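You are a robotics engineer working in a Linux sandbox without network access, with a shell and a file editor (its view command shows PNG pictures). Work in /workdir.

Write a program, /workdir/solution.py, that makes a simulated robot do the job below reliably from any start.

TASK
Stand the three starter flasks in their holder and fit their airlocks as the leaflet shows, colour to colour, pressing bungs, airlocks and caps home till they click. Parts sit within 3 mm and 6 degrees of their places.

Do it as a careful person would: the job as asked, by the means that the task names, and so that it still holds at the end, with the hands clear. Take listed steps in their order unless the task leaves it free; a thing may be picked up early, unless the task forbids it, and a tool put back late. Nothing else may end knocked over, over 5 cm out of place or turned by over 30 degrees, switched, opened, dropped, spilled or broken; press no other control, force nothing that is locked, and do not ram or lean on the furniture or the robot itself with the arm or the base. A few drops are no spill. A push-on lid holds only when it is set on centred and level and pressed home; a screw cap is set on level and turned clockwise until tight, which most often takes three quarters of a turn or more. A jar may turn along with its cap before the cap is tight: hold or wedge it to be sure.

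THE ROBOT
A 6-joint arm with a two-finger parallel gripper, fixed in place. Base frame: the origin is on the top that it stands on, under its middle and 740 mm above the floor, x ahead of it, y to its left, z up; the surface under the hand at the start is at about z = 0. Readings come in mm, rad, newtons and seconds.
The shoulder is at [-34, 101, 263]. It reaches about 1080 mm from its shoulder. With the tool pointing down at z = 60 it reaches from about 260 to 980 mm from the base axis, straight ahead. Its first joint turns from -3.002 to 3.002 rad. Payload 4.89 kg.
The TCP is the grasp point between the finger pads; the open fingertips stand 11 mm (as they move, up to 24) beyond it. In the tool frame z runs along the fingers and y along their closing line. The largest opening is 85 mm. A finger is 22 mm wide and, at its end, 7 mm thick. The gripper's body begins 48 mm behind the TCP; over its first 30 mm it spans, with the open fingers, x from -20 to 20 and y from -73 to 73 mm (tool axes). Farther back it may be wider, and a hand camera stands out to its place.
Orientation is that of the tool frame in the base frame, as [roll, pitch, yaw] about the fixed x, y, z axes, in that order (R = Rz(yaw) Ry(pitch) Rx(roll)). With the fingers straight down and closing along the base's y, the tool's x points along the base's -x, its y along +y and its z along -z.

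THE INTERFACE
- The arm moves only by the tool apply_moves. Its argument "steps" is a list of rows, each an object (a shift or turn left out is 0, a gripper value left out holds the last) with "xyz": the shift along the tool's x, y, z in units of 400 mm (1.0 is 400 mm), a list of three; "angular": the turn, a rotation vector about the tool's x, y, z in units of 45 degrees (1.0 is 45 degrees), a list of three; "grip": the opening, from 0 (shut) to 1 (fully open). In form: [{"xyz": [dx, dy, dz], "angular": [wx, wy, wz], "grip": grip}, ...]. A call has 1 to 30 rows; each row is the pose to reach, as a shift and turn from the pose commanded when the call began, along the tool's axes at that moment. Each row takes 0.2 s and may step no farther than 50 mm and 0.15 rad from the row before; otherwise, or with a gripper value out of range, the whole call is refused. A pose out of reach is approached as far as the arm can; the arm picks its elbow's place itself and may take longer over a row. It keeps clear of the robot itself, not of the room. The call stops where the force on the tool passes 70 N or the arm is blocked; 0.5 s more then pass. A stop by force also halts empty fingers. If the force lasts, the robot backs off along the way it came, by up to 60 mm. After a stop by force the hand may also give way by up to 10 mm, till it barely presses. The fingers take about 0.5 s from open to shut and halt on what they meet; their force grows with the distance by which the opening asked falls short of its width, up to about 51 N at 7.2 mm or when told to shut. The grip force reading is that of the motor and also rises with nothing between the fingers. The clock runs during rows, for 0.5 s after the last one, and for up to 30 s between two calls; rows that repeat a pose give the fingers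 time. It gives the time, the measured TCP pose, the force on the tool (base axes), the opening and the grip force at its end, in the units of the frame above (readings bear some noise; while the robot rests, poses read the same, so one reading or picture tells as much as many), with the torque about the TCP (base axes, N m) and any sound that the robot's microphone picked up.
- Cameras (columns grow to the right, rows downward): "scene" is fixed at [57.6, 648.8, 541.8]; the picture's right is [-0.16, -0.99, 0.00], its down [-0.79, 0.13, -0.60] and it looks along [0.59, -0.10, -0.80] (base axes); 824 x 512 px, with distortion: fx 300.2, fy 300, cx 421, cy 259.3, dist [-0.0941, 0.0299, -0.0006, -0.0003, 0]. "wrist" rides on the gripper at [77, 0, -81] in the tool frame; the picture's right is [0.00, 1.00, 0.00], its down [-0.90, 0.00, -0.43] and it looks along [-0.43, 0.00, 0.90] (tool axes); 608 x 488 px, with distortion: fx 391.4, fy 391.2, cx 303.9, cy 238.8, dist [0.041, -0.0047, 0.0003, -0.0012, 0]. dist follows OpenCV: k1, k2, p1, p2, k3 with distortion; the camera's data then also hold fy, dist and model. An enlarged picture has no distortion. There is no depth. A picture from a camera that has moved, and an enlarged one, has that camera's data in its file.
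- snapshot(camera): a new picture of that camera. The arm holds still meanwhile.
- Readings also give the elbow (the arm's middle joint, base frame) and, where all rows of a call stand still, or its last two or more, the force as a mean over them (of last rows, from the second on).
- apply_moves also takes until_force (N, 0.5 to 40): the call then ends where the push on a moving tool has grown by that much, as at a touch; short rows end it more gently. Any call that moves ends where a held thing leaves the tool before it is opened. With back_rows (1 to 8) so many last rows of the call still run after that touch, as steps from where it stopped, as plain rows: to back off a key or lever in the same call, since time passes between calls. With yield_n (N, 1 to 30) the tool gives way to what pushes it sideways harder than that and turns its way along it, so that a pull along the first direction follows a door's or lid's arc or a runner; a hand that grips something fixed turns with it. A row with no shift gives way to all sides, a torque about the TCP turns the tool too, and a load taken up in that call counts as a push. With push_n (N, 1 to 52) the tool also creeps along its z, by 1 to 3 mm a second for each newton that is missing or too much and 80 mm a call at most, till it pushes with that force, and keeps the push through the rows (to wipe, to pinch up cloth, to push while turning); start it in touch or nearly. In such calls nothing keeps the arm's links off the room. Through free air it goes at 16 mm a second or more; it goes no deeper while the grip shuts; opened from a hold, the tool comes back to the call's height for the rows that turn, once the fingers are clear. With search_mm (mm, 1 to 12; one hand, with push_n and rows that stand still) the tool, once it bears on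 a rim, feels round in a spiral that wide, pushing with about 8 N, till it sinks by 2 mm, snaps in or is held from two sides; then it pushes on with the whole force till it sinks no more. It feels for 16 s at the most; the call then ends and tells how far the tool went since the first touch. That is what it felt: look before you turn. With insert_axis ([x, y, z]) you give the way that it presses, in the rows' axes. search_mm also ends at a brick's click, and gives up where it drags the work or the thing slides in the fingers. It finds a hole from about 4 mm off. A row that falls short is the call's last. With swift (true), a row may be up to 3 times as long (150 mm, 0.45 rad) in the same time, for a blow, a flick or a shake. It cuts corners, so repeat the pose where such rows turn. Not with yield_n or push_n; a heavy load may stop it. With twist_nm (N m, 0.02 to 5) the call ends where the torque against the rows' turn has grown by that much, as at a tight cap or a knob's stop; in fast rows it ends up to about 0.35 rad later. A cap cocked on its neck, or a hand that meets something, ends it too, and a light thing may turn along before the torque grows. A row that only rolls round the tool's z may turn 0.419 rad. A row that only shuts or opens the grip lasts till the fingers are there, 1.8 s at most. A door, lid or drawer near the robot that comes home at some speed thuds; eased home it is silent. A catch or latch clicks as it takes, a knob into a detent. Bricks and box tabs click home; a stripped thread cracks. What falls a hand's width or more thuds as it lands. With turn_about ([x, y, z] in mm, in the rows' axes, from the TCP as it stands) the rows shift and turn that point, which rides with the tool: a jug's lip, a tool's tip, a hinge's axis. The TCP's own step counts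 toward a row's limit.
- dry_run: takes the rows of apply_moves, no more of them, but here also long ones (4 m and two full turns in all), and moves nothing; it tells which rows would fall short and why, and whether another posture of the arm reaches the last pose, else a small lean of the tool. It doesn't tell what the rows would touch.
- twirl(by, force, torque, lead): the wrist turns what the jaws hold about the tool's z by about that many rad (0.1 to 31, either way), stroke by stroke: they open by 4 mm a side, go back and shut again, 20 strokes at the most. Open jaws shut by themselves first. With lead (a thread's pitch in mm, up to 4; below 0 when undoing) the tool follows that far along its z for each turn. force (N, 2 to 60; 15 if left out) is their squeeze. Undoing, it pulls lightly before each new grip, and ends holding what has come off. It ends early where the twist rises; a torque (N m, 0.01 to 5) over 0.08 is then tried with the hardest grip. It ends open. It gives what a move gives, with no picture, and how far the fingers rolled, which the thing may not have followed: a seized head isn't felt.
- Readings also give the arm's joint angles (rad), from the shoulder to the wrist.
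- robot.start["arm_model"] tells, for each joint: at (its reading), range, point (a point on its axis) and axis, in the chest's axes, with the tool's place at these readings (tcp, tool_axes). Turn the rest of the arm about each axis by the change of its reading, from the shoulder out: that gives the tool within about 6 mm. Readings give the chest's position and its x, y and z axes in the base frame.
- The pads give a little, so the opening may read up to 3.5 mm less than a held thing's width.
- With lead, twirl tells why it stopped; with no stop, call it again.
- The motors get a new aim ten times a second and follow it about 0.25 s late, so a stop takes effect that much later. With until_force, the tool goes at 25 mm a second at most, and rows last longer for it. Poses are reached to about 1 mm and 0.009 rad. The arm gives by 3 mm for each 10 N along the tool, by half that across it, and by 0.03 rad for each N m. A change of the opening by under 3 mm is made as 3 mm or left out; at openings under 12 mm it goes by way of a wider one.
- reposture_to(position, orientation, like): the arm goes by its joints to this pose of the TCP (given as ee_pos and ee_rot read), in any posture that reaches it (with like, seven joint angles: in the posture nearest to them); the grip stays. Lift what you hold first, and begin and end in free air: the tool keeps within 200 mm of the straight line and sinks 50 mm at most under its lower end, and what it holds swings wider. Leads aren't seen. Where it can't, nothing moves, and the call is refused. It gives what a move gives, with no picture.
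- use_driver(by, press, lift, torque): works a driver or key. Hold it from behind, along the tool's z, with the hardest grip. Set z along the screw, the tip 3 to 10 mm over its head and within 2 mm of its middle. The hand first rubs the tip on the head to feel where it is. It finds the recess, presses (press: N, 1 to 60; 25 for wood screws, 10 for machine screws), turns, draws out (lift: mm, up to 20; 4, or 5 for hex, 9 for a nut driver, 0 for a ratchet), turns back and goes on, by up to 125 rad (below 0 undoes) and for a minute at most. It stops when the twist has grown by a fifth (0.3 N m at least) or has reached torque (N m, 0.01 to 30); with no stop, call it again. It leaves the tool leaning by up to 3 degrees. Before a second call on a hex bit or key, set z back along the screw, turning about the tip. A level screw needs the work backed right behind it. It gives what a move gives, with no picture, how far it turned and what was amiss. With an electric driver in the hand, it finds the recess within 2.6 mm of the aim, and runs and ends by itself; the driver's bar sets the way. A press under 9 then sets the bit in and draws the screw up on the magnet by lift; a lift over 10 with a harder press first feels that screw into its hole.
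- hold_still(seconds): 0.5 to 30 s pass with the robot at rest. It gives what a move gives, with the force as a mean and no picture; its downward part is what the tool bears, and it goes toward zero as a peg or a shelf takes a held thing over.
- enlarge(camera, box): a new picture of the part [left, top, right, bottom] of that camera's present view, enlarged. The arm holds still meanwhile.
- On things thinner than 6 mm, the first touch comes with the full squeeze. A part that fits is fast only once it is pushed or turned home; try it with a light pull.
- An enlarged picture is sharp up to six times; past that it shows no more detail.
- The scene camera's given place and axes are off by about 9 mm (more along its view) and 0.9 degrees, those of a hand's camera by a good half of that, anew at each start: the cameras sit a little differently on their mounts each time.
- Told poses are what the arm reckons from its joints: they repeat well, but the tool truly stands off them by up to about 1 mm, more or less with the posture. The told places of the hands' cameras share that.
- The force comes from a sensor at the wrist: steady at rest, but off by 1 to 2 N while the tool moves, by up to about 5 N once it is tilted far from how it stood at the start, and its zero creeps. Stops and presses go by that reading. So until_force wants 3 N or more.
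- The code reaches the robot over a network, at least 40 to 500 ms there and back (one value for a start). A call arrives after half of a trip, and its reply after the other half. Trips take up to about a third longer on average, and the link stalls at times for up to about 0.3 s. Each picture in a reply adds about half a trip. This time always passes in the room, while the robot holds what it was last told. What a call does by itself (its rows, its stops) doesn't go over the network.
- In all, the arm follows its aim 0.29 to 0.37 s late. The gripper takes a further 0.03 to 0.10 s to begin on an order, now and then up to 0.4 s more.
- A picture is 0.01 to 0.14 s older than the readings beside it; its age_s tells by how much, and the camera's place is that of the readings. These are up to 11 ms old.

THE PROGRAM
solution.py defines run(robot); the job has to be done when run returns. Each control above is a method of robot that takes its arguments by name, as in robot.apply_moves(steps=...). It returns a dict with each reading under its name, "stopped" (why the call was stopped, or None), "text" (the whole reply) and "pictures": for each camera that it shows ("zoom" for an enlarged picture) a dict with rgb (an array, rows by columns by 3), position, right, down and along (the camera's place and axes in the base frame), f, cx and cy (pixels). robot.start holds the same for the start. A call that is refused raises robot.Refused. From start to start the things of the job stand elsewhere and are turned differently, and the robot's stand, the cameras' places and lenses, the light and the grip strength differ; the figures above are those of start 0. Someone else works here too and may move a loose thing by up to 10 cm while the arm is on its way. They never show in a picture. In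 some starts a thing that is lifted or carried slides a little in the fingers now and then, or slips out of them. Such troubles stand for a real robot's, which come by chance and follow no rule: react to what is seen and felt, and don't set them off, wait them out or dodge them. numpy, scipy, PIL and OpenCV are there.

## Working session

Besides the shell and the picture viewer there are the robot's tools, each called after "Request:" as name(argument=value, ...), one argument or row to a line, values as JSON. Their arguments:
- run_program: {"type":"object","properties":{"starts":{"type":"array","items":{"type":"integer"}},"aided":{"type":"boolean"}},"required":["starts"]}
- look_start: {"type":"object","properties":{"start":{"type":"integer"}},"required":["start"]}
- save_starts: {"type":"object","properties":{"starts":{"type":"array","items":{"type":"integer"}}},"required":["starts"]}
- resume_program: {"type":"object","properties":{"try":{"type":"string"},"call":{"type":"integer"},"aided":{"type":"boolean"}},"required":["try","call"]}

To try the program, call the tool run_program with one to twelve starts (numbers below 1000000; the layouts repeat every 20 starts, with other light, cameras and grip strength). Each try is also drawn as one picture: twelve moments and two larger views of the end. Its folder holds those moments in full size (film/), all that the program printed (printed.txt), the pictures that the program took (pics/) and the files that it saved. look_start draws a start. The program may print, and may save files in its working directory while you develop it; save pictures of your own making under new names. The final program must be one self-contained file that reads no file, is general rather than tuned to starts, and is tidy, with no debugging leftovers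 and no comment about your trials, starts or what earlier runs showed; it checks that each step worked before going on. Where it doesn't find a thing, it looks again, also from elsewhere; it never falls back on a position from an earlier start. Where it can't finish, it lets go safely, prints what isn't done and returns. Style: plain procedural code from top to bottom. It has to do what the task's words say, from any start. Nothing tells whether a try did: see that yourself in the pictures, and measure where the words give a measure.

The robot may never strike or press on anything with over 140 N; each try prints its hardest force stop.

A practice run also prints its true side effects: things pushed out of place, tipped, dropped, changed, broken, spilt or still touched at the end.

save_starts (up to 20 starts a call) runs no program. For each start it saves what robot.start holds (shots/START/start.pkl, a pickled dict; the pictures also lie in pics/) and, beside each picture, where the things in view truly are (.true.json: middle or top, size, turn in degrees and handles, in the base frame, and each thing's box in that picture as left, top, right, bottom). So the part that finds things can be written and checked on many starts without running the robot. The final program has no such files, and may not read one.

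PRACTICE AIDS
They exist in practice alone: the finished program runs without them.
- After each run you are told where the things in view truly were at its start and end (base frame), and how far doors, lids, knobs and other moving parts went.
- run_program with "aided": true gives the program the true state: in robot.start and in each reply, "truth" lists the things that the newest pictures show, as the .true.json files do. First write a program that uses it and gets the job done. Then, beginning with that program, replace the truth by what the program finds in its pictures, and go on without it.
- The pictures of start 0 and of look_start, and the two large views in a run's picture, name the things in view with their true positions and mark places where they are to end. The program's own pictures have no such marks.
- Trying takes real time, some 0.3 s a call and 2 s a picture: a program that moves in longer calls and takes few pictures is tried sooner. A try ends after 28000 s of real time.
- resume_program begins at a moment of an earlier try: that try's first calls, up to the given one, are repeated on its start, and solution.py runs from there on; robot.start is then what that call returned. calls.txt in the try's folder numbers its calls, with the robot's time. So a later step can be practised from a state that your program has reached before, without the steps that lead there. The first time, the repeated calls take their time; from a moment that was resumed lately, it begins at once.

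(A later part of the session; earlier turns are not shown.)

```bash
cd /workdir; python tmp/t130.py 107; grep -n -E "^==|OFFSET|WALK|RECOVER|FLASK|load|done" runs/107_start1146/full.txt | tail -42 | cut -c1-260
```

```text
start1146 red 8 1.6 2.0 3.0 1.0
36 1 try 23 [1.   0.8  0.87 0.97 0.34] more [6.31 0.98 1.19 0.96 0.78]
165:  load 136: shift [-0.2  0.   0.7] turn [-0.1 -0.1 -0. ] [red bung est [144.2 431.8 187.2] tilt 0.3 err [ 0.2  0.8 -0.8] true tilt 0 z [171.0, 204.0]] [red flask est [143.5 432.9  76. ] tilt 0.3 err [-0.5  0.9 -0. ] true tilt 0 z [6.0, 146.0]]
174:  done clicked [red bung est [143.6 432.9 142. ] tilt 0.1 err [-0.4  0.9  0. ] true tilt 0 z [126.0, 158.0]]
176:== fit blue airlock blue call 145 t 287.2 cpu 77
185:  load 153: shift [-0.5 -0.  -0.2] turn [-0.  -0.1 -0.1] [blue airlock est [144.2 649.  220.9] tilt 0.4 err [ 1.2  0.  -1.1] true tilt 0 z [175.0, 269.0]] [blue bung est [144.6 648.6 141.8] tilt 0.2 err [ 0.6  0.6 -0.2] true tilt 0 z [126.0, 158.0]]
196:  done clicked [blue airlock est [145.6 648.6 176.6] tilt 0.3 err [ 1.6  0.6 -0.4] true tilt 0 z [130.0, 224.0]]
198:== fit yellow airlock yellow call 164 t 320.2 cpu 80
207:  load 173: shift [1.3 0.2 0.7] turn [-0.1 -0.   0.1] [yellow airlock est [132.9 553.2 223.2] tilt 4.8 err [-1.1  0.2  0.2] true tilt 5 z [175.0, 272.0]] [yellow bung est [137.3 547.7 144.1] tilt 4.4 err [-0.7 -0.3  0.1] true tilt 4 z [126.0, 163.0]]
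217:  done clicked [yellow airlock est [135.3 549.7 179. ] tilt 4.5 err [-0.7  0.7  0. ] true tilt 4 z [131.0, 228.0]]
219:== fit red airlock red call 183 t 356.7 cpu 84
228:  load 191: shift [ 1.  -0.1 -0.5] turn [-0.1  0.  -0.2] [red airlock est [144.5 432.3 223. ] tilt 0.3 err [ 1.5  0.3 -1. ] true tilt 0 z [177.0, 271.0]] [red bung est [145.1 432.9 142. ] tilt 0.2 err [ 1.1  0.9 -0. ] true tilt 0 z [126.0, 158.0]]
238:  done clicked [red airlock est [145.6 433.  176.9] tilt 0.2 err [ 1.6  1.  -0.1] true tilt 0 z [130.0, 224.0]]
240:== fit bell blue call 201 t 389.7 cpu 87
249:  load 209: shift [ 0.8 -0.1 -0.5] turn [-0.  0. -0.] [bell est [146.9 648.1 260.3] tilt 0.3 err [-0.1  0.1  1.3] true tilt 0 z [238.0, 280.0]] [blue airlock est [143.9 649.7 176.7] tilt 0.1 err [-0.1  1.7 -0.3] true tilt 0 z [130.0, 224.0]]
258:  OFFSET blue 219 [0.8 1.6 0. ] 1.8 true [0. 2. 0.]
269:  WALK blue from [-1.8 -0. ] moved [2.6 0.2] finger y at 166 F [0.1 0.4 2.4]
270:  OFFSET blue 231 [-0.2 -0.8 -0. ] 0.8 true [-1. -1.  0.]
271:  done NO CLICK [bell est [143.8 649.7 184.7] tilt 0.1 err [ 0.8  2.7 -0.3] true tilt 0 z [164.0, 206.0]]
273:== fit bell yellow call 231 t 432.5 cpu 90
282:  load 239: shift [1.8 0.1 0.2] turn [-0.1  0.1 -0. ] [bell est [132.6 551.1 262.7] tilt 4.3 err [-0.4  1.1  0.7] true tilt 4 z [240.0, 284.0]] [yellow airlock est [135.9 550.6 179. ] tilt 4.5 err [-0.1  1.6  0. ] true tilt 4 z [131.0, 228.0]]
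304:  OFFSET yellow 262 [ 1.  -0.8  0.1] 1.3 true [ 1.4 -1.5  0. ]
305:  done NO CLICK [bell est [135.5 551.1 187. ] tilt 4.5 err [-1.5  2.1 -0. ] true tilt 4 z [165.0, 210.0]]
307:== fit bell red call 262 t 475.4 cpu 92
316:  load 270: shift [ 1.2  0.1 -0.4] turn [-0.1  0.  -0. ] [bell est [145.5 432.8 260.3] tilt 0.3 err [-0.5  0.8  0.3] true tilt 0 z [239.0, 281.0]] [red airlock est [144.1 433.6 176.9] tilt 0.1 err [ 0.1  1.6 -0.1] true tilt 0 z [130.0, 224.0]]
330:  OFFSET red 285 [0.8 1.4 0. ] 1.6 true [-0.  2.  0.]
331:  done NO CLICK [bell est [144.1 433.6 184.9] tilt 0.1 err [ 0.1 -0.4 -0.1] true tilt 0 z [164.0, 206.0]]
333:== fit blue cap blue call 285 t 506.7 cpu 94
342:  load 293: shift [ 1.1 -0.   1.4] turn [ 0. -0. -0.] [blue cap est [143.6 649.9 264.7] tilt 0.3 err [ 0.6 -0.1 -1.3] true tilt 0 z [260.0, 272.0]] [blue airlock est [143.5 648.8 176.7] tilt 0.2 err [-0.5  0.8 -0.3] true tilt 0 z [130.0, 224.0]]
353:  done clicked [blue cap est [143.3 648.9 220.6] tilt 0.3 err [-0.7  0.9 -0.4] true tilt 0 z [215.0, 227.0]]
355:== fit yellow cap yellow call 304 t 536.2 cpu 95
364:  load 312: shift [ 1.3 -0.2  0.8] turn [ 0. -0.  0.] [yellow cap est [133.  556.7 267.5] tilt 4.5 err [-1.   1.7 -0.5] true tilt 5 z [260.0, 276.0]] [yellow airlock est [136.1 551.9 179. ] tilt 4.6 err [ 0.1  1.9 -0. ] true tilt 4 z [131.0, 228.0]]
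378:  RECOVER yellow cap 325 [129.8 555.7 252.4] 40.0
380:== fit yellow cap yellow call 326 t 576.5 cpu 97
382:  load 328: shift [ 0.  -0.  -0.1] turn [ 0. -0.  0.] [yellow cap est [129.8 558.5 268.6] tilt 4.8 err [-1.2  2.5 -0.4] true tilt 5 z [261.0, 277.0]] [yellow airlock est [135.6 552.2 179. ] tilt 4.7 err [-0.4  3.2 -0. ] true tilt 4 z [131.0, 228.0]]
396:  RECOVER yellow cap 341 [127.1 558.4 252.1] 40.0
398:== fit yellow cap yellow call 342 t 600.9 cpu 97
400:  load 344: shift [-0.1 -0.   0.1] turn [ 0.  -0.1  0. ] [yellow cap est [129.5 559.1 268. ] tilt 4.9 err [-1.5  2.1 -1. ] true tilt 5 z [261.0, 277.0]] [yellow airlock est [135.8 552.3 179. ] tilt 4.8 err [-1.2  2.3 -0. ] true tilt 4 z [131.0, 228.0]]
419:  done clicked [yellow cap est [134.8 555.5 223. ] tilt 4.7 err [-1.2  1.5 -0. ] true tilt 4 z [216.0, 231.0]]
421:== fit red cap red call 363 t 629.0 cpu 98
430:  load 371: shift [ 0.2 -0.1  0.6] turn [-0.1  0.  -0. ] [red cap est [144.2 434.6 266.5] tilt 0.4 err [-0.8  1.6 -0.5] true tilt 0 z [261.0, 273.0]] [red airlock est [143.5 434.2 177. ] tilt 0.2 err [-0.5  2.2 -0. ] true tilt 0 z [130.0, 224.0]]
446:  done clicked [red cap est [143.7 434.1 221. ] tilt 0.1 err [-0.3  2.1  0. ] true tilt 0 z [215.0, 227.0]]
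449:  FLASK red 391 [ 0.6 -0.2] 0.7 true [-1.6 -0.3] [144.0, 432.0, 76.0] 0 bell [144.0, 435.0, 185.0]
452:  FLASK blue 395 [ 0.4 -0.5] 0.7 true [-1.3 -1.4] [144.0, 648.0, 76.0] 0 bell [143.0, 647.0, 185.0]
```

```bash
cd /workdir && sed -n 355,447p runs/107_start1146/full.txt | cut -c1-220; grep survey runs/107_start1146/full.txt
```

```text
== fit yellow cap yellow call 304 t 536.2 cpu 95
  plan yellow cap: lean -24 lowest 1.5 cost 6+3 open 59 away [-26.3  10.9  63.9]
    305 t543.2 n23  p [-21.7 572.2  89.1] off [-0.   0.9 -1.1] F [-0.3  0.6  0.4] T [-0.03, -0.03, -0.04] w 59.6  
  look 306: moved 0 [yellow cap est [  6.  559.4   6. ] tilt 0.0 err [-1.   1.4 -0. ] true tilt 0 z [0.0, 12.0]]
    307 t544.9 n2  p [ -9.7 565.3  58.4] off [ 0.2  1.  -1. ] F [-1.6  0.9  0.7] T [-0.08, -0.17, -0.04] w 59.6  
    308 t547.1 n2 {'until_force': 8} p [  3.3 561.1  26.5] off [ 0.7  1.3 -0.8] F [-0.5  0.8  0.2] T [-0.08, -0.07, -0.05] w 59.6  
    309 t549.0 n1  p [  3.1 561.2  26.5] off [ 0.5  1.4 -0.8] F [-0.6  0.7  0.4] T [-0.1, -0.11, -0.08] w 40.0  
    310 t550.6 n3  p [  3.2 560.7  72.1] off [ 0.6  0.9 -1.2] F [-0.7  0.7 -0.6] T [-0.08, -0.13, -0.06] w 40.0 h [  6.4 559.4  45.6]  
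    311 t553.4 n9  p [127.8 558.  288.5] off [ 0.1 -0.6 -0.5] F [-1.2  0.7 -0.3] T [-0.07, -0.2, -0.06] w 40.0 h [132.5 555.6 262.3]  
  load 312: shift [ 1.3 -0.2  0.8] turn [ 0. -0.  0.] [yellow cap est [133.  556.7 267.5] tilt 4.5 err [-1.   1.7 -0.5] true tilt 5 z [260.0, 276.0]] [yellow airlock est [136.1 551.9 179. ] tilt 4.6 err [ 0.1  1.9 -0. ] 
    313 t555.1 n2  p [128.  557.5 257.8] off [ 0.3  0.  -0.5] F [0.  0.8 1. ] T [-0.04, 0.06, -0.09] w 40.0 h [134.2 554.9 231.5]  
    314 t557.1 n4 {'until_force': 5} p [127.5 557.  251. ] off [0. 0. 0.] F [-0.5  0.   0.2] T [-0.04, -0.13, -0.03] w 40.0 h [133.6 554.1 224.7]  stopped in row 4: the force on the tool changed by as much a
    315 t558.7 n3 {'until_force': 5} p [126.7 557.8 252.2] off [0. 0. 0.] F [-1.9  0.6  0.7] T [-0.03, -0.25, -0.01] w 40.0 h [132.9 555.2 225.9]  stopped in row 3: the force on the tool changed by as much a
    316 t560.3 n3 {'until_force': 5} p [129.2 557.9 252.3] off [0. 0. 0.] F [-0.9  0.7  0.3] T [-0.08, -0.14, -0.05] w 40.0 h [135.4 555.3 226. ]  stopped in row 3: the force on the tool changed by as much a
    317 t561.9 n3 {'until_force': 5} p [128.6 556.5 250.9] off [0. 0. 0.] F [-0.4  0.6 -0.4] T [-0.05, -0.1, -0.06] w 40.0 h [134.9 553.7 224.6]  stopped in row 3: the force on the tool changed by as much a
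    318 t563.5 n3 {'until_force': 5} p [127.5 558.8 252. ] off [0. 0. 0.] F [-0.6  0.8  0.8] T [-0.05, -0.09, -0.06] w 40.0 h [133.8 556.  225.7]  stopped in row 3: the force on the tool changed by as much a
    319 t565.2 n3 {'until_force': 5} p [126.  557.  252.2] off [0. 0. 0.] F [-1.2  1.1  0.8] T [-0.08, -0.17, -0.05] w 40.0 h [132.  554.3 225.8]  stopped in row 3: the force on the tool changed by as much a
    320 t566.8 n3 {'until_force': 5} p [128.  557.2 251.1] off [0. 0. 0.] F [-0.8  0.3  0.6] T [-0.07, -0.16, -0.03] w 40.0 h [134.3 554.3 224.8]  stopped in row 3: the force on the tool changed by as much a
    321 t568.4 n3 {'until_force': 5} p [124.9 558.8 252. ] off [0. 0. 0.] F [-0.7  1.6  1.3] T [-0.14, -0.11, -0.09] w 40.0 h [131.1 556.2 225.7]  stopped in row 3: the force on the tool changed by as much a
    322 t570.0 n3 {'until_force': 5} p [130.1 557.2 252.2] off [0. 0. 0.] F [-1.4  1.   0.5] T [-0.08, -0.18, -0.06] w 40.0 h [136.3 554.6 225.9]  stopped in row 3: the force on the tool changed by as much a
    323 t571.6 n3 {'until_force': 5} p [126.2 558.8 252. ] off [0. 0. 0.] F [-0.3  0.4  0.8] T [-0.03, -0.08, -0.06] w 40.0 h [132.5 555.9 225.7]  stopped in row 3: the force on the tool changed by as much a
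    324 t573.3 n3 {'until_force': 5} p [124.5 557.6 252.3] off [0. 0. 0.] F [-1.   0.6  0.9] T [0.0, -0.15, -0.02] w 40.0 h [130.5 554.9 225.9]  stopped in row 3: the force on the tool changed by as much a
    325 t574.9 n3 {'until_force': 5} p [129.8 555.7 252.4] off [0. 0. 0.] F [-1.3  0.6  1.1] T [-0.02, -0.13, -0.03] w 40.0 h [136.  553.1 226.1]  stopped in row 3: the force on the tool changed by as much a
  RECOVER yellow cap 325 [129.8 555.7 252.4] 40.0
    326 t576.5 n3  p [127.  558.8 298.1] off [-0.4  0.3 -0.2] F [-1.1  0.3 -0.7] T [-0.02, -0.16, -0.05] w 40.0 h [133.3 556.  271.8]  
== fit yellow cap yellow call 326 t 576.5 cpu 97
    327 t577.6 n1  p [124.7 559.4 289.3] off [-0.7 -0.3  0.3] F [-0.5  0.6  0.1] T [-0.03, -0.07, -0.05] w 40.0 h [131.1 556.6 263. ]  
  load 328: shift [ 0.  -0.  -0.1] turn [ 0. -0.  0.] [yellow cap est [129.8 558.5 268.6] tilt 4.8 err [-1.2  2.5 -0.4] true tilt 5 z [261.0, 277.0]] [yellow airlock est [135.6 552.2 179. ] tilt 4.7 err [-0.4  3.2 -0. ] 
    329 t579.4 n2  p [127.8 557.1 257.6] off [-0.3  0.   0.3] F [-1.1  0.4  0.4] T [0.0, -0.11, -0.02] w 40.0 h [134.  554.2 231.4]  
    330 t581.3 n4 {'until_force': 5} p [126.4 557.9 251.9] off [0. 0. 0.] F [-1.2  0.7  1.6] T [-0.01, -0.1, -0.03] w 40.0 h [132.7 555.  225.7]  stopped in row 4: the force on the tool changed by as much a
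    331 t582.9 n3 {'until_force': 5} p [128.1 557.6 252.1] off [0. 0. 0.] F [-0.9  0.2  1.1] T [0.02, -0.08, -0.03] w 40.0 h [134.3 554.9 225.8]  stopped in row 3: the force on the tool changed by as much a
    332 t584.6 n3 {'until_force': 5} p [125.5 558.9 251.9] off [0. 0. 0.] F [-1.4  1.   0.5] T [-0.07, -0.21, -0.06] w 40.0 h [131.9 556.1 225.7]  stopped in row 3: the force on the tool changed by as much a
    333 t586.2 n3 {'until_force': 5} p [127.1 557.7 252.2] off [0. 0. 0.] F [-0.9  1.1  1.2] T [-0.08, -0.1, -0.07] w 40.0 h [133.3 555.  225.9]  stopped in row 3: the force on the tool changed by as much a
    334 t587.9 n3 {'until_force': 5} p [125.2 558.7 251.7] off [0. 0. 0.] F [-0.7  1.   0.5] T [-0.12, -0.18, -0.09] w 40.0 h [131.5 555.8 225.5]  stopped in row 3: the force on the tool changed by as much a
    335 t589.5 n3 {'until_force': 5} p [127.2 558.1 252.1] off [0. 0. 0.] F [-0.1  0.6  0.8] T [-0.03, -0.02, -0.07] w 40.0 h [133.4 555.4 225.8]  stopped in row 3: the force on the tool changed by as much a
    336 t591.1 n3 {'until_force': 5} p [125.1 557.9 251.7] off [0. 0. 0.] F [-1.1  1.   1.6] T [-0.06, -0.15, -0.06] w 40.0 h [131.4 555.  225.5]  stopped in row 3: the force on the tool changed by as much a
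    337 t592.9 n3 {'until_force': 5} p [129.1 556.9 252.3] off [0. 0. 0.] F [-1.3  0.7  0.3] T [-0.04, -0.17, -0.03] w 40.0 h [135.3 554.2 226. ]  stopped in row 3: the force on the tool changed by as much a
    338 t594.6 n3 {'until_force': 5} p [127.2 556.3 251. ] off [0. 0. 0.] F [-0.7  0.6  1.4] T [-0.06, -0.07, -0.05] w 40.0 h [133.5 553.4 224.8]  stopped in row 3: the force on the tool changed by as much a
    339 t596.2 n3 {'until_force': 5} p [128.5 559.2 252.1] off [0. 0. 0.] F [-0.8  0.4  1.3] T [-0.01, -0.08, -0.03] w 40.0 h [134.7 556.5 225.8]  stopped in row 3: the force on the tool changed by as much a
    340 t597.8 n3 {'until_force': 5} p [123.8 559.1 251.7] off [0. 0. 0.] F [-0.3  0.5  1.5] T [0.0, -0.03, -0.04] w 40.0 h [130.1 556.2 225.5]  stopped in row 3: the force on the tool changed by as much a
    341 t599.5 n3 {'until_force': 5} p [127.1 558.4 252.1] off [0. 0. 0.] F [-1.3  0.3  0.6] T [0.03, -0.15, -0.02] w 40.0 h [133.3 555.7 225.8]  stopped in row 3: the force on the tool changed by as much a
  RECOVER yellow cap 341 [127.1 558.4 252.1] 40.0
    342 t600.9 n3  p [124.6 561.2 297.7] off [-0.1 -0.  -0.2] F [-0.5 -0.2 -0.8] T [0.04, -0.13, -0.01] w 40.0 h [130.8 558.6 271.4]  
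== fit yellow cap yellow call 342 t 600.9 cpu 97
    343 t602.1 n1  p [124.1 560.2 288.7] off [-0.6  0.  -0.2] F [-1.   0.6  0.9] T [-0.01, -0.07, -0.05] w 40.0 h [130.4 557.4 262.5]  
  load 344: shift [-0.1 -0.   0.1] turn [ 0.  -0.1  0. ] [yellow cap est [129.5 559.1 268. ] tilt 4.9 err [-1.5  2.1 -1. ] true tilt 5 z [261.0, 277.0]] [yellow airlock est [135.8 552.3 179. ] tilt 4.8 err [-1.2  2.3 -0.
    345 t603.9 n2  p [127.2 557.4 257.6] off [-0.7  0.5 -0.1] F [-1.   0.6  0. ] T [-0.04, -0.14, -0.03] w 40.0 h [133.5 554.6 231.3]  
    346 t605.8 n4 {'until_force': 5} p [127.3 557.4 252.2] off [0. 0. 0.] F [-0.8  1.   1. ] T [-0.03, -0.08, -0.05] w 40.0 h [133.4 554.8 225.8]  stopped in row 4: the force on the tool changed by as much a
    347 t607.4 n3 {'until_force': 5} p [125.8 558.7 251.9] off [0. 0. 0.] F [-0.8  1.   0.5] T [-0.07, -0.14, -0.07] w 40.0 h [132.3 555.9 225.6]  stopped in row 3: the force on the tool changed by as much a
    348 t609.0 n3 {'until_force': 5} p [129.  557.8 251.5] off [0. 0. 0.] F [-1.5  0.7  0.4] T [-0.07, -0.18, -0.04] w 40.0 h [135.3 554.9 225.2]  stopped in row 3: the force on the tool changed by as much a
    349 t610.6 n3 {'until_force': 5} p [127.  558.6 251.9] off [0. 0. 0.] F [-1.3  0.2  1.2] T [0.01, -0.16, -0.01] w 40.0 h [133.1 555.9 225.5]  stopped in row 3: the force on the tool changed by as much a
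    350 t612.3 n3 {'until_force': 5} p [125.3 557.6 251.7] off [0. 0. 0.] F [-1.   1.1  1.1] T [-0.06, -0.1, -0.05] w 40.0 h [131.8 554.9 225.4]  stopped in row 3: the force on the tool changed by as much a
    351 t613.9 n3 {'until_force': 5} p [128.8 558.6 251.6] off [0. 0. 0.] F [-1.4  0.2  0.3] T [-0.02, -0.19, -0.02] w 40.0 h [135.1 555.7 225.3]  stopped in row 3: the force on the tool changed by as much a
    352 t615.5 n3 {'until_force': 5} p [127.8 556.7 252.1] off [0. 0. 0.] F [-0.9  0.6  0.3] T [-0.03, -0.14, -0.03] w 40.0 h [133.9 554.  225.7]  stopped in row 3: the force on the tool changed by as much a
    353 t617.1 n3 {'until_force': 5} p [124.4 558.7 251.7] off [0. 0. 0.] F [-1.1  0.2  0.7] T [0.04, -0.14, 0.01] w 40.0 h [130.8 556.  225.4]  stopped in row 3: the force on the tool changed by as much a
    354 t618.7 n3 {'until_force': 5} p [128.  558.4 251.9] off [0. 0. 0.] F [-1.4  1.   0.7] T [-0.05, -0.16, -0.06] w 40.0 h [134.4 555.7 225.6]  stopped in row 3: the force on the tool changed by as much a
    355 t620.6 n3 {'until_force': 5} p [129.6 556.2 244.8] off [0. 0. 0.] F [-2.   1.1  2.3] T [0.0, -0.18, -0.05] w 40.0 h [135.8 553.4 218.4]  stopped in row 3: the force on the tool changed by as much a
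    356 t621.7 n1  p [129.6 556.3 244.7] off [-0.3  0.2  1.8] F [-1.5  0.3  5.3] T [0.02, -0.15, -0.02] w 40.0 h [135.8 553.5 218.3]  
    357 t622.7 n1  p [129.9 556.8 244.3] off [-0.9  1.3  5.1] F [-3.   0.6 12.3] T [-0.06, -0.05, -0.06] w 40.0 h [136.  554.1 217.9]  
    358 t623.8 n1  p [130.  556.6 244. ] off [-1.5  1.7  8.6] F [-3.5  1.3 20.7] T [-0.04, -0.15, -0.03] w 40.0 h [136.2 554.  217.7]  
    359 t624.9 n1  p [130.3 556.6 243.2] off [-1.8  2.2 11.4] F [-5.6  1.2 28.4] T [-0.25, 0.02, -0.09] w 40.0 h [136.5 553.9 216.9] snap 
    360 t625.9 n1  p [129.8 556.4 243.2] off [-0.5 -0.2  0. ] F [-1.1  1.2  1.4] T [-0.03, -0.09, -0.06] w 40.0 h [136.  553.6 216.9]  
    361 t627.2 n1  p [129.9 556.4 243.2] off [-0.4 -0.2  0. ] F [-0.7  0.9  0.3] T [-0.06, -0.08, -0.07] w 59.6  
    362 t629.0 n5  p [ 99.3 568.  304.5] off [ 0.   0.1 -0.4] F [-1.   0.5 -0.9] T [-0.04, -0.19, -0.05] w 59.6  
  done clicked [yellow cap est [134.8 555.5 223. ] tilt 4.7 err [-1.2  1.5 -0. ] true tilt 4 z [216.0, 231.0]]
  plan red cap: lean -0 lowest 1.5 cost 0+2 open 59 away [ 0.  0. 70.]
== fit red cap red call 363 t 629.0 cpu 98
  plan red cap: lean -0 lowest 1.5 cost 0+2 open 59 away [ 0.  0. 70.]
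    364 t632.8 n11  p [293.7 503.8  93.5] off [-0.2 -0.4 -0.2] F [-0.2  0.   0.3] T [-0.02, -0.02, 0.02] w 59.6  
  look 365: moved 0 [red cap est [293.3 504.6   6. ] tilt 0.0 err [ 0.3  1.6 -0. ] true tilt 0 z [0.0, 12.0]]
    366 t634.5 n2  p [293.4 504.1  58.8] off [-0.1  0.2  0.1] F [ 0.   0.3 -0.2] T [-0.06, -0.01, 0.0] w 59.6  
    367 t636.7 n2 {'until_force': 8} p [293.7 504.2  24. ] off [ 0.3 -0.3  0.4] F [-0.4  0.3  0.2] T [-0.05, -0.06, 0.0] w 59.6  
    368 t638.6 n1  p [293.6 504.2  24.2] off [ 0.2 -0.3  0.6] F [-0.2 -0.2  0.5] T [0.01, -0.03, 0.0] w 39.6  
    369 t640.1 n3  p [293.4 503.9  69.5] off [ 0.  -0.6 -0.1] F [ 0.2  0.6 -0.7] T [-0.1, 0.02, -0.02] w 39.6 h [293.  504.3  45.3]  
    370 t643.1 n9  p [144.3 433.2 285.4] off [-0.5 -0.2  0.2] F [ 0.3  0.7 -0.4] T [-0.1, 0.04, -0.02] w 39.6 h [144.  433.5 261.2]  
  load 371: shift [ 0.2 -0.1  0.6] turn [-0.1  0.  -0. ] [red cap est [144.2 434.6 266.5] tilt 0.4 err [-0.8  1.6 -0.5] true tilt 0 z [261.0, 273.0]] [red airlock est [143.5 434.2 177. ] tilt 0.2 err [-0.5  2.2 -0. ] tru
    372 t644.9 n2  p [143.5 432.9 253.4] off [-0.8  0.2 -0.2] F [ 0.  -0.2 -0.3] T [0.02, 0.01, 0.0] w 39.6 h [143.3 433.4 228.6]  
    373 t646.9 n4 {'until_force': 5} p [144.2 433.4 246.8] off [0. 0. 0.] F [-0.1  0.2 -0.3] T [-0.05, -0.02, -0.02] w 39.6 h [143.9 433.8 222. ]  stopped in row 4: the force on the tool changed by as much a
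    374 t648.4 n3 {'until_force': 5} p [143.1 433.6 247.2] off [0. 0. 0.] F [ 0.   0.5 -0.2] T [-0.09, -0.02, 0.0] w 39.6 h [142.9 434.  222.4]  stopped in row 3: the force on the tool changed by as much a
    375 t650.0 n3 {'until_force': 5} p [142.6 435.  248.4] off [0. 0. 0.] F [ 0.3 -0.7  0.4] T [-0.02, 0.01, 0.0] w 39.6 h [142.4 435.4 223.6]  stopped in row 3: the force on the tool changed by as much a
    376 t651.6 n3 {'until_force': 5} p [144.8 432.8 247.4] off [0. 0. 0.] F [0.  0.5 0.3] T [-0.07, 0.08, 0.01] w 39.6 h [144.6 433.2 222.6]  stopped in row 3: the force on the tool changed by as much a
    377 t653.2 n3 {'until_force': 5} p [144.3 434.3 247.5] off [0. 0. 0.] F [ 0.3 -0.8 -0.2] T [0.0, 0.05, -0.01] w 39.6 h [144.3 434.5 222.7]  stopped in row 3: the force on the tool changed by as much a
    378 t654.8 n3 {'until_force': 5} p [142.1 434.3 248.2] off [0. 0. 0.] F [ 0.2 -0.1 -0.1] T [0.03, 0.03, -0.02] w 39.6 h [141.9 434.8 223.4]  stopped in row 3: the force on the tool changed by as much a
    379 t656.4 n3 {'until_force': 5} p [145.1 432.1 247.5] off [0. 0. 0.] F [-0.8  0.4  0.6] T [-0.02, -0.05, -0.01] w 39.6 h [144.9 432.6 222.7]  stopped in row 3: the force on the tool changed by as much a
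    380 t658.2 n3 {'until_force': 5} p [144.4 432.4 240.8] off [0. 0. 0.] F [0.1 0.7 2.1] T [-0.05, 0.02, -0.01] w 39.6 h [144.  432.7 216. ]  stopped in row 3: the force on the tool changed by as much a
    381 t659.3 n1  p [144.5 432.6 240.6] off [0.1 0.  1.9] F [0.5 0.3 5.5] T [-0.07, 0.06, -0.01] w 39.6 h [144.2 432.9 215.8]  
    382 t660.4 n1  p [144.5 433.3 240.4] off [-0.   0.6  5.6] F [-1.3 -1.9 15. ] T [-0.04, 0.03, 0.0] w 39.6 h [144.2 433.7 215.6]  
    383 t661.4 n1  p [143.8 433.  239.4] off [-0.5  0.6  7.8] F [-2.5 -1.  20.6] T [-0.13, 0.0, -0.01] w 39.6 h [143.6 433.4 214.6] snap 
    384 t662.5 n1  p [143.3 432.5 239.5] off [-0.5 -0.5  0.1] F [1.8 1.2 0.6] T [0.04, -0.15, -0.01] w 39.6 h [143.1 432.9 214.7]  
    385 t663.8 n1  p [142.9 432.2 239.1] off [-0.9 -0.8 -0.3] F [0.6 0.2 0.4] T [-0.04, 0.08, -0.01] w 59.6  
    386 t665.6 n5  p [142.7 432.6 309.1] off [-0.7 -0.5 -0.3] F [ 0.4 -0.2 -0.2] T [0.01, 0.08, -0.02] w 59.6  
  done clicked [red cap est [143.7 434.1 221. ] tilt 0.1 err [-0.3  2.1  0. ] true tilt 0 z [215.0, 227.0]]
    388 t668.0 n5  p [225.6 416.3 231.6] off [-0.6 -0.8  0.3] F [ 0.5 -0.5  0. ] T [0.04, 0.07, 0.0] w 59.6  
survey [143.4 541.4  -0. ] [-2.4  5.5 -9.6] [ 0.3 -0.  -0.3] ['leaflet', 'stand'] lost []
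```

```bash
cd /workdir && sed -n 1,140p dev/p1_geometry.py; ls tmp/x_*.py tmp/e*.py 2>/dev/null | tr '\n' ' '
```

```text
"""Stand three flasks in their holder, then fit bungs, airlocks, bells and caps, colour to colour.

Lengths are in mm, angles in rad, forces in N. A thing is a dict with its kind, its colour and its
pose: "o" is the middle of its lower end and "R" its axes, of which z runs up through it.
"""
import itertools
import types

import cv2
import numpy as np
from scipy.sparse.csgraph import dijkstra
from scipy.spatial.transform import Rotation

S = types.SimpleNamespace()  # what is known of the robot and the bench
UP = np.array([0.0, 0.0, 1.0])
COLOURS = ("red", "yellow", "blue")


class Trouble(Exception):
    """A step did not work."""


# ---------------------------------------------------------------- shapes of the things

# Each part is a stack of cones: (lower height, its radius, upper height, its radius, how it looks).
CONES = {
    "flask": [(0, 36, 10, 42.5, "glass"), (10, 42.5, 59.5, 29.45, "glass"), (59.5, 29.45, 81.6, 22.95, "colour"),
              (81.6, 22.95, 103, 17, "glass"), (103, 17, 140, 18.5, "glass")],
    "bung": [(0, 12.3, 6.8, 14.55, "colour"), (6.8, 14.55, 21, 14.55, "colour"), (21, 19.5, 31, 19.5, "colour"),
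             (31, 19.5, 32, 18.5, "colour")],
    "airlock": [(0, 3.45, 8, 4.65, "grey"), (8, 4.65, 28, 4.65, "grey"), (28, 9.6, 35, 17, "grey"),
                (35, 17.65, 48.8, 17.65, "colour"), (48.8, 17.05, 94, 17.05, "grey")],
    "bell": [(0, 11, 40, 11, "grey"), (40, 11, 42, 9, "grey")],
    "cap": [(0, 20.2, 11, 20.2, "colour"), (11, 20.2, 12, 19.2, "colour")],
}
# The outline that the hand keeps clear of: (heights, radii).
OUTLINE = {
    "flask": ((0, 8, 14, 103, 140), (36, 42.5, 42.5, 19, 19)),
    "bung": ((0, 18, 32), (14, 19.5, 19.5)),
    "airlock": ((0, 25, 33, 94), (4.5, 5, 17, 17)),
    "bell": ((0, 42), (11, 11)),
    "cap": ((0, 12), (20.2, 20.2)),
}
# A part on its side: (the rise of its axis, the height of its lower end's middle).
LYING = {"flask": (-0.18, 43.6), "bung": (0.33, 11.3), "airlock": (0, 17), "bell": (0, 11), "cap": (0, 20.2)}
PITCH, POCKET_FLOOR, HOLDER_TOP = 108.0, 6.0, 22.0
STAND_SIZE = np.array([184.0, 56.0, 36.0])
LEAFLET_WIDTH, LEAFLET_LENGTH, LEAFLET_LEAN = 420.0, 297.0, 0.47
# The holder's x runs from red to blue and its y toward the wall. The arm stays short of the wall
# and above the gear that stands at both ends of the bench: boxes as (low corner, high corner).
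WALL = 440.0
BENCH_GEAR = [((470, -30, 0), (640, 160, 106)), ((640, -20, 0), (1300, 440, 275)),
              ((-1100, -360, 0), (-600, 0, 250))]
UNSEEN = [((-420, -350, 0), (640, 440, 150)), ((-340, 240, 0), (300, 440, 275))]  # until it has been looked at
WORK_AREA = ((-470.0, -345.0), (530.0, 430.0))


def unit(v):
    return v / np.linalg.norm(v, axis=-1, keepdims=True)


def turn(rotation_vector):
    return Rotation.from_rotvec(rotation_vector).as_matrix()


def turn_vector(R):
    return Rotation.from_matrix(R).as_rotvec()


def angle_between(a, b):
    return np.arccos(np.clip(np.sum(unit(a) * unit(b), -1), -1, 1))


def align(a, b):
    """The smallest turn that takes direction a to direction b."""
    normal = np.cross(a, b)
    if np.linalg.norm(normal) < 1e-9:
        normal = np.cross(a, [0.6, 0.48, 0.64])
    return turn(unit(normal) * angle_between(a, b))


def level(yaw):
    return np.array([np.cos(yaw), np.sin(yaw), 0.0])


def lying_axis(kind, heading):
    return np.cos(LYING[kind][0]) * heading + np.sin(LYING[kind][0]) * UP


def new_thing(kind, colour, o, R):
    return {"kind": kind, "colour": colour, "o": np.array(o, float), "R": R, "state": "loose"}


def known_things():
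    """All things whose place is known, but for the bells that are inside their airlocks."""
    return [S.holder] + S.fixtures + [part for part in S.parts if part["state"] != "lost"
                                      and (part["kind"], part["state"]) != ("bell", "fitted")]


def name_of(thing):
    return "bell" if thing["kind"] == "bell" else f"{thing['colour']} {thing['kind']}"


def axis_of(thing):
    return thing["R"][:, 2]


def is_upright(thing):
    return bool(axis_of(thing)[2] > 0.95)


def yaw_of(thing):
    return np.arctan2(thing["R"][1, 0], thing["R"][0, 0])


def length_of(thing):
    return OUTLINE[thing["kind"]][0][-1]


def on_axis(thing, height):
    return thing["o"] + height * axis_of(thing)


def middle_of(thing):
    return on_axis(thing, length_of(thing) / 2)


def turned_round(thing):
    """The same thing with its ends exchanged."""
    return dict(thing, o=on_axis(thing, length_of(thing)), R=thing["R"] * (1, -1, -1))


def to_world(thing, points):
    return thing["o"] + np.asarray(points, float) @ thing["R"].T


def to_local(thing, points):
    return (points - thing["o"]) @ thing["R"]


tmp/e103.py tmp/e104.py tmp/e105.py tmp/e90.py tmp/e91.py tmp/e_fix.py tmp/ed.py tmp/x_drop.py tmp/x_empty.py tmp/x_fall.py tmp/x_fall2.py tmp/x_flasks.py tmp/x_h33.py tmp/x_nudge.py tmp/x_oor.py tmp/x_press.py tmp/x_press2.py tmp/x_probe.py tmp/x_push.py tmp/x_ramp.py tmp/x_rock.py tmp/x_scan.py tmp/x_scan2.py tmp/x_stress.py tmp/x_surv.py tmp/x_text.py tmp/x_top.py tmp/x_tuck.py tmp/x_walk.py tmp/x_wall.py tmp/x_yellow.py 
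```

```bash
cd /workdir && cat dev/p4_plan.py
```

```text
# ---------------------------------------------------------------- planning

STEPS = ("flask", "bung", "airlock", "bell", "cap")
SEATS = {"flask": 0.0, "bung": 120.0, "airlock": 124.0, "bell": 158.0, "cap": 209.0}  # over the flask's bottom
# Ways to hold a part: (its width there, the lowest height that the fingertips reach, how far they reach past its axis,
# the hand's leans from that axis in degrees, a drawback).
HOLDS = {
    "flask": [(35, 113, 14, (0, 15, 30, 45), 0)],
    "bung": [(38, 22, 0, (0, 12, 24, 36), 0), (38, 22, 5, (50, 65, 80), 20)],
    "airlock": [(33.5, 52, 9, (45, 60, 75, 90), 0), (33.5, 66, 9, (45, 60, 75, 90), 8), (33.5, 38, 9, (60, 75, 90), 8),
                (33.5, 76, 0, (0, 20), 0), (33.5, 44, 9, (105, 120, 135), 20), (33.5, 58, 4, (60, 75, 90, 105, 120), 25)],
    "bell": [(21.5, 33, 0, (0,), 0), (21.5, 32, 0, (12,), 12), (21.5, 30, 0, (24, 36), 12), (21.5, 29, 3.5, (50, 65), 30)],
    "cap": [(41, 1.5, 0, (0, 12, 24, 36), 0), (41, 1.5, 5, (50, 65), 20)],
}
# Further ways, only to draw a part out of a corner or to turn it over.
MAKESHIFT_HOLDS = {
    "flask": [(35, 113, 7, (45, 53, 60), 10), (35, 101, 9, (75, 90, 105, 120), 30), (59, 60, 9, (75, 90, 105), 70)],
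    "bung": [(29, 6, 5, (90, 105, 120, 135), 30)],
    "airlock": [(33.5, 82, 9, (60, 75, 90, 105), 45), (33.5, 82, 4, (60, 75, 90, 105), 55), (8.5, 2, 5, (75, 90, 105), 60)],
    "bell": [(21.5, 22, 3.5, (50, 65), 10), (21.5, 12, 5, (75, 90, 105, 120, 135), 30)],
    "cap": [(41, -15, 7, (120, 135), 30)],
}
# The flasks are a tight fit. In the middle pocket one comes to rest leaning: (shift, turn) in the holder's axes.
POCKET_FIT = {"red": ((0, 0.7, 0), (0, 0, 0)), "yellow": ((-1.8, -1.7, 2.8), (-0.058, 0.061, 0)),
              "blue": ((0, 0, 0), (0, 0, 0))}
STAND_OFF, HOVER = 70.0, 46.0


def part_named(kind, colour):
    return next(part for part in S.parts if (part["kind"], part["colour"]) == (kind, colour))


def column(colour):
    return [thing for thing in known_things() if thing["colour"] == colour and thing["state"] == "fitted"]


def seat_of(part):
    """The part as it is to end: in or on its flask once that stands, and else where that flask is to stand."""
    base = part_named("flask", part["colour"])
    if base["state"] != "fitted":
        shift, twist = POCKET_FIT[part["colour"]]
        base = {"o": to_world(S.holder, np.add(shift, (pocket_x(part["colour"]), 0, POCKET_FLOOR))),
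                "R": S.holder["R"] @ turn(twist)}
    return dict(part, o=on_axis(base, SEATS[part["kind"]]), R=base["R"], state="fitted", drawback=0)


def release_pose(grasp, goal):
    """Where a part is let go. The fingers don't fit into an airlock, so a bell is let go from the rim's height:
    plumb over its seat, and a little uphill of that where the airlock leans."""
    if goal["kind"] == "bell" and goal["state"] == "fitted":
        rim = SEATS["airlock"] + CONES["airlock"][-1][2] - SEATS["bell"]
        return dict(goal, o=goal["o"] + (rim + 2 - grasp["lowest"]) * unit(UP - 0.4 * axis_of(goal)))
    return goal


def grasps_for(part, holds):
    """The part's pose in the tool's axes, for each way to hold it."""
    grasps = []
    for hold in holds:
        width, lowest, past, leans, drawback = hold
        for lean in np.radians(np.union1d(leans, np.negative(leans))):
            R = turn([0, np.pi + lean, 0])
            x = 6 * np.sign(lean) * (past < 7)
            height = lowest + past * abs(np.cos(lean)) + (11 - abs(x)) * abs(np.sin(lean))
            grip = np.array([x, 0, fingertip(width) - past])
            cost = drawback + (0 if part["kind"] == "airlock" else 15 * abs(lean))
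            grasps.append(dict(part, o=grip - height * R[:, 2], R=R, lowest=lowest, height=height, width=width, cost=cost,
                               firm=hold in HOLDS[part["kind"]]))
    return sorted(grasps, key=lambda grasp: grasp["cost"])


def end_grasps(part):
    """The same for taking a short part that lies on its side by its two ends."""
    length = length_of(part)
    return [dict(part, o=np.array([x, side * length / 2, fingertip(length) - 7]), R=turn([side * np.pi / 2, 0, 0]),
                 lowest=0, height=length / 2, width=length, cost=70, firm=False)
            for x in (0, -6, 6) for side in (-1, 1) if length < 60 and abs(axis_of(part)[2]) < 0.5]


def hand_pose(pose, grasp, spins=0.0):
    """The tool's pose that brings a grasped part to a pose, turned about its own axis by each of the spins."""
    R = pose["R"] @ turn(np.multiply.outer(spins, UP)) @ grasp["R"].T
    return pose["o"] - R @ grasp["o"], R


def crowding(p, R, opening, held, touching, least):
    """For rows of tool poses: a cost that grows near things and near the joints' limits; infinite if too near."""
    q = joints_for(p, R)
    cost, valid = np.full(len(q), np.inf), in_range(q)
    if valid.any():
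        q = q[valid]
        fingers, rest = clearance(q, opening, held, touching)
        cramp = np.maximum(0.25 - np.minimum(q - JOINT_LOW, JOINT_HIGH - q), 0).sum(1)
        cost[valid] = (np.interp(fingers - least, (-2, 0, 6), (70, 18, 0), left=np.inf)
                       + np.interp(rest, (3, 7, 28), (70, 21, 0), left=np.inf)
                       + np.interp(elbow_room(q), (0, 14), (40, 0), left=np.inf) + 60 * cramp)
    return cost


def way_up(pose):
    """The way in which a part is lifted from a pose: along its axis or plumb, and away from the robot's plate."""
    out = axis_of(pose) if pose["state"] == "fitted" or is_upright(pose) else UP
    points = to_world(pose, skin(pose))
    gaps = (points - np.clip(points, *PLATE)) * (1, 1, 0)
    if pose["state"] == "loose" and gaps.any() and np.linalg.norm(gaps, axis=1).min() < 22:
        return unit(out + unit(gaps.mean(0)))
    return out


def plan_reach(part, pose, grasp, spins=np.arange(48) * np.pi / 24):
    """The best way for the hand to be at a part's pose: free to come or go empty, and free to go or come loaded."""
    fitted = pose["state"] == "fitted"
    touching = [part] + (column(part["colour"]) if fitted else [])
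    supports = touching + [S.holder] + S.fixtures
    out, width = way_up(pose), grasp["width"]
    p, R = hand_pose(pose, grasp, spins)
    cost = 8 * angle_between(R[..., 2], -UP) + crowding(p, R, width, None, touching, 2)
    if fitted and part["kind"] == "flask":  # it will be turned either way in its pocket
        cost = np.max([np.roll(cost, k) for k in range(-2, 3)], 0)
    least, i = -2, cost.argmin()
    if pose is part and np.isfinite(cost[i]):  # it may stay as close to things as it is now
        least = min(least, clearance(joints_for(p[i:i + 1], R[i:i + 1]), width, grasp, supports)[0][0] - 2)
    for height in (HOVER, HOVER / 2, 8):
        live = np.isfinite(cost)
        if not live.any():
            return None
        cost[live] += crowding(p[live] + height * out, R[live], width, grasp, supports, least) / 3
    live = np.isfinite(cost)
    p, R, spins, cost = p[live], R[live], spins[live], cost[live]
    best = None
    for spare, rise, drawback in ((18, 0, 0), (18, 1, 4), (9, 0, 14), (9, 1, 18), (5.5, 0, 45)):
        if len(p) and (best is None or best["cost"] > cost.min() + drawback):
            away = STAND_OFF * unit(rise * UP - R[..., 2])
            total = cost + drawback + np.max([crowding(p + share * away, R, width + spare, None, touching, 2)
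                                              for share in (0, 0.15, 0.35, 0.6, 1)], 0)
            detours = np.linalg.norm((joints_for(p, R) - joints_for(S.aim_p, S.aim_R)) * JOINT_LEVER, axis=1)
            i = np.argmin(total + detours / 250)
            if total[i] < (np.inf if best is None else best["cost"]):
                best = {"cost": total[i], "spin": spins[i], "away": away[i], "out": out, "opening": width + spare}
    return best


def plan_move(part, goals, least=np.inf):
    """The best (grasp, way to pick the part up, goal) for taking it to one of the goals, or None if none costs less."""
    best = None
    makeshift = goals[0]["state"] == "loose" and (part["kind"] in ("flask", "airlock") or not is_upright(part))
    holds = HOLDS[part["kind"]] + MAKESHIFT_HOLDS[part["kind"]] * makeshift
    for grasp in grasps_for(part, holds) + end_grasps(part) * makeshift:
        pick = plan_reach(part, part, grasp) if grasp["cost"] < least else None
        for goal in goals:
            cost = np.inf if pick is None else grasp["cost"] + pick["cost"] + goal["drawback"]
            place = plan_reach(part, release_pose(grasp, goal), grasp) if cost < least else None
            if place is not None and cost + place["cost"] < least:
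                best, least = (grasp, pick, goal), cost + place["cost"]
    return best


def plan_push(flask, shift):
    """The best way to shift a flask with the shut fingers' tips, just above the holder: the tool's last pose, the
    direction of the push and the way off."""
    goal = dict(flask, o=flask["o"] + shift, R=np.array([unit(shift), np.cross(UP, unit(shift)), UP]).T)
    best = (np.inf,)
    for lean, roll, spin in itertools.product((0.35, 0.6, 0.85), (0, np.pi / 2, -np.pi / 2), 0.45 * np.arange(-2, 3)):
        axes, edge = turn([0, np.pi - lean, 0]) @ turn(roll * UP), 7 if roll else 11
        height = HOLDER_TOP - POCKET_FLOOR + 5 + 2 * edge * np.sin(lean)
        touch = np.array([-np.interp(height, (10, 59.5), (42.2, 29.2)), 0, height])
        tcp = touch - turn([0, np.pi - lean, 0]) @ (-edge, 0, fingertip(0))
        push = dict(flask, o=-tcp @ axes, R=axes.T, width=0)
        way = plan_reach(flask, goal, push, np.array([spin]))
        if way is not None and (cost := way["cost"] + height + 40 * abs(spin)) < best[0]:
            best = cost, *hand_pose(goal, push, spin), turn(spin * UP) @ unit(shift), way["away"]
    if len(best) == 1:
        raise Trouble("there is no room to centre it")
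    return best[1:]


def free_spots(part):
    """Poses on the bare table at which a part is easy to take and out of the way."""
    grid = to_world(S.holder, grid_of((-400, -240), (400, 300), 0, 20.0)).reshape(-1, 3)
    others = [thing for thing in known_things() if thing is not part] + [seat_of(f) for f in S.parts if f["kind"] == "flask"]
    room = np.min([distance_to(thing, grid + z * UP) for thing in others for z in (10, 100)], 0)
    reach = np.linalg.norm(grid[:, :2], axis=1)
    cost = (4 * np.maximum(110 - room, 0) + 2 * np.maximum(abs(reach - 560) - 120, 0)
            + 0.1 * np.linalg.norm(grid - part["o"], axis=1))
    kind, standing, lying = part["kind"], [], []
    for _ in range(3):
        place = grid[cost.argmin()]
        cost[np.linalg.norm(grid - place, axis=1) < 90] = np.inf
        standing.append(dict(part, o=place, R=np.eye(3), state="loose", drawback=0))
        lying.append(dict(part, o=place + LYING[kind][1] * UP + length_of(part) / 2 * unit(place), state="loose", flat=True,
                          R=align(UP, lying_axis(kind, -unit(place))), drawback=0 if kind == "airlock" else 60 + 60 * part["moves"]))
    return lying if kind == "airlock" else standing + lying * (not is_upright(part))


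def is_in_the_way(part):
    """Whether a loose part lies where a flask is to stand, or would be hard to take once the flasks stand there."""
    points = to_world(part, skin(part))
    flasks = [other for other in S.parts if other["kind"] == "flask" and other["state"] != "fitted" and other is not part]
    if not flasks or distance_to(S.holder, points).min() > 45:
        return False
    if any(distance_to(seat_of(flask), points).min() < 8 for flask in flasks):
        return True
    earlier = [other for other in S.parts if STEPS.index(other["kind"]) < STEPS.index(part["kind"])]
    present = [dict(other) for other in earlier]
    for other in earlier:
        other.update(seat_of(other))
    plan = plan_move(part, [seat_of(part)])
    for other, state in zip(earlier, present):
        other.update(state)
    return bool(earlier) and (plan is None or plan[0]["cost"] + plan[1]["cost"] > 45)
```

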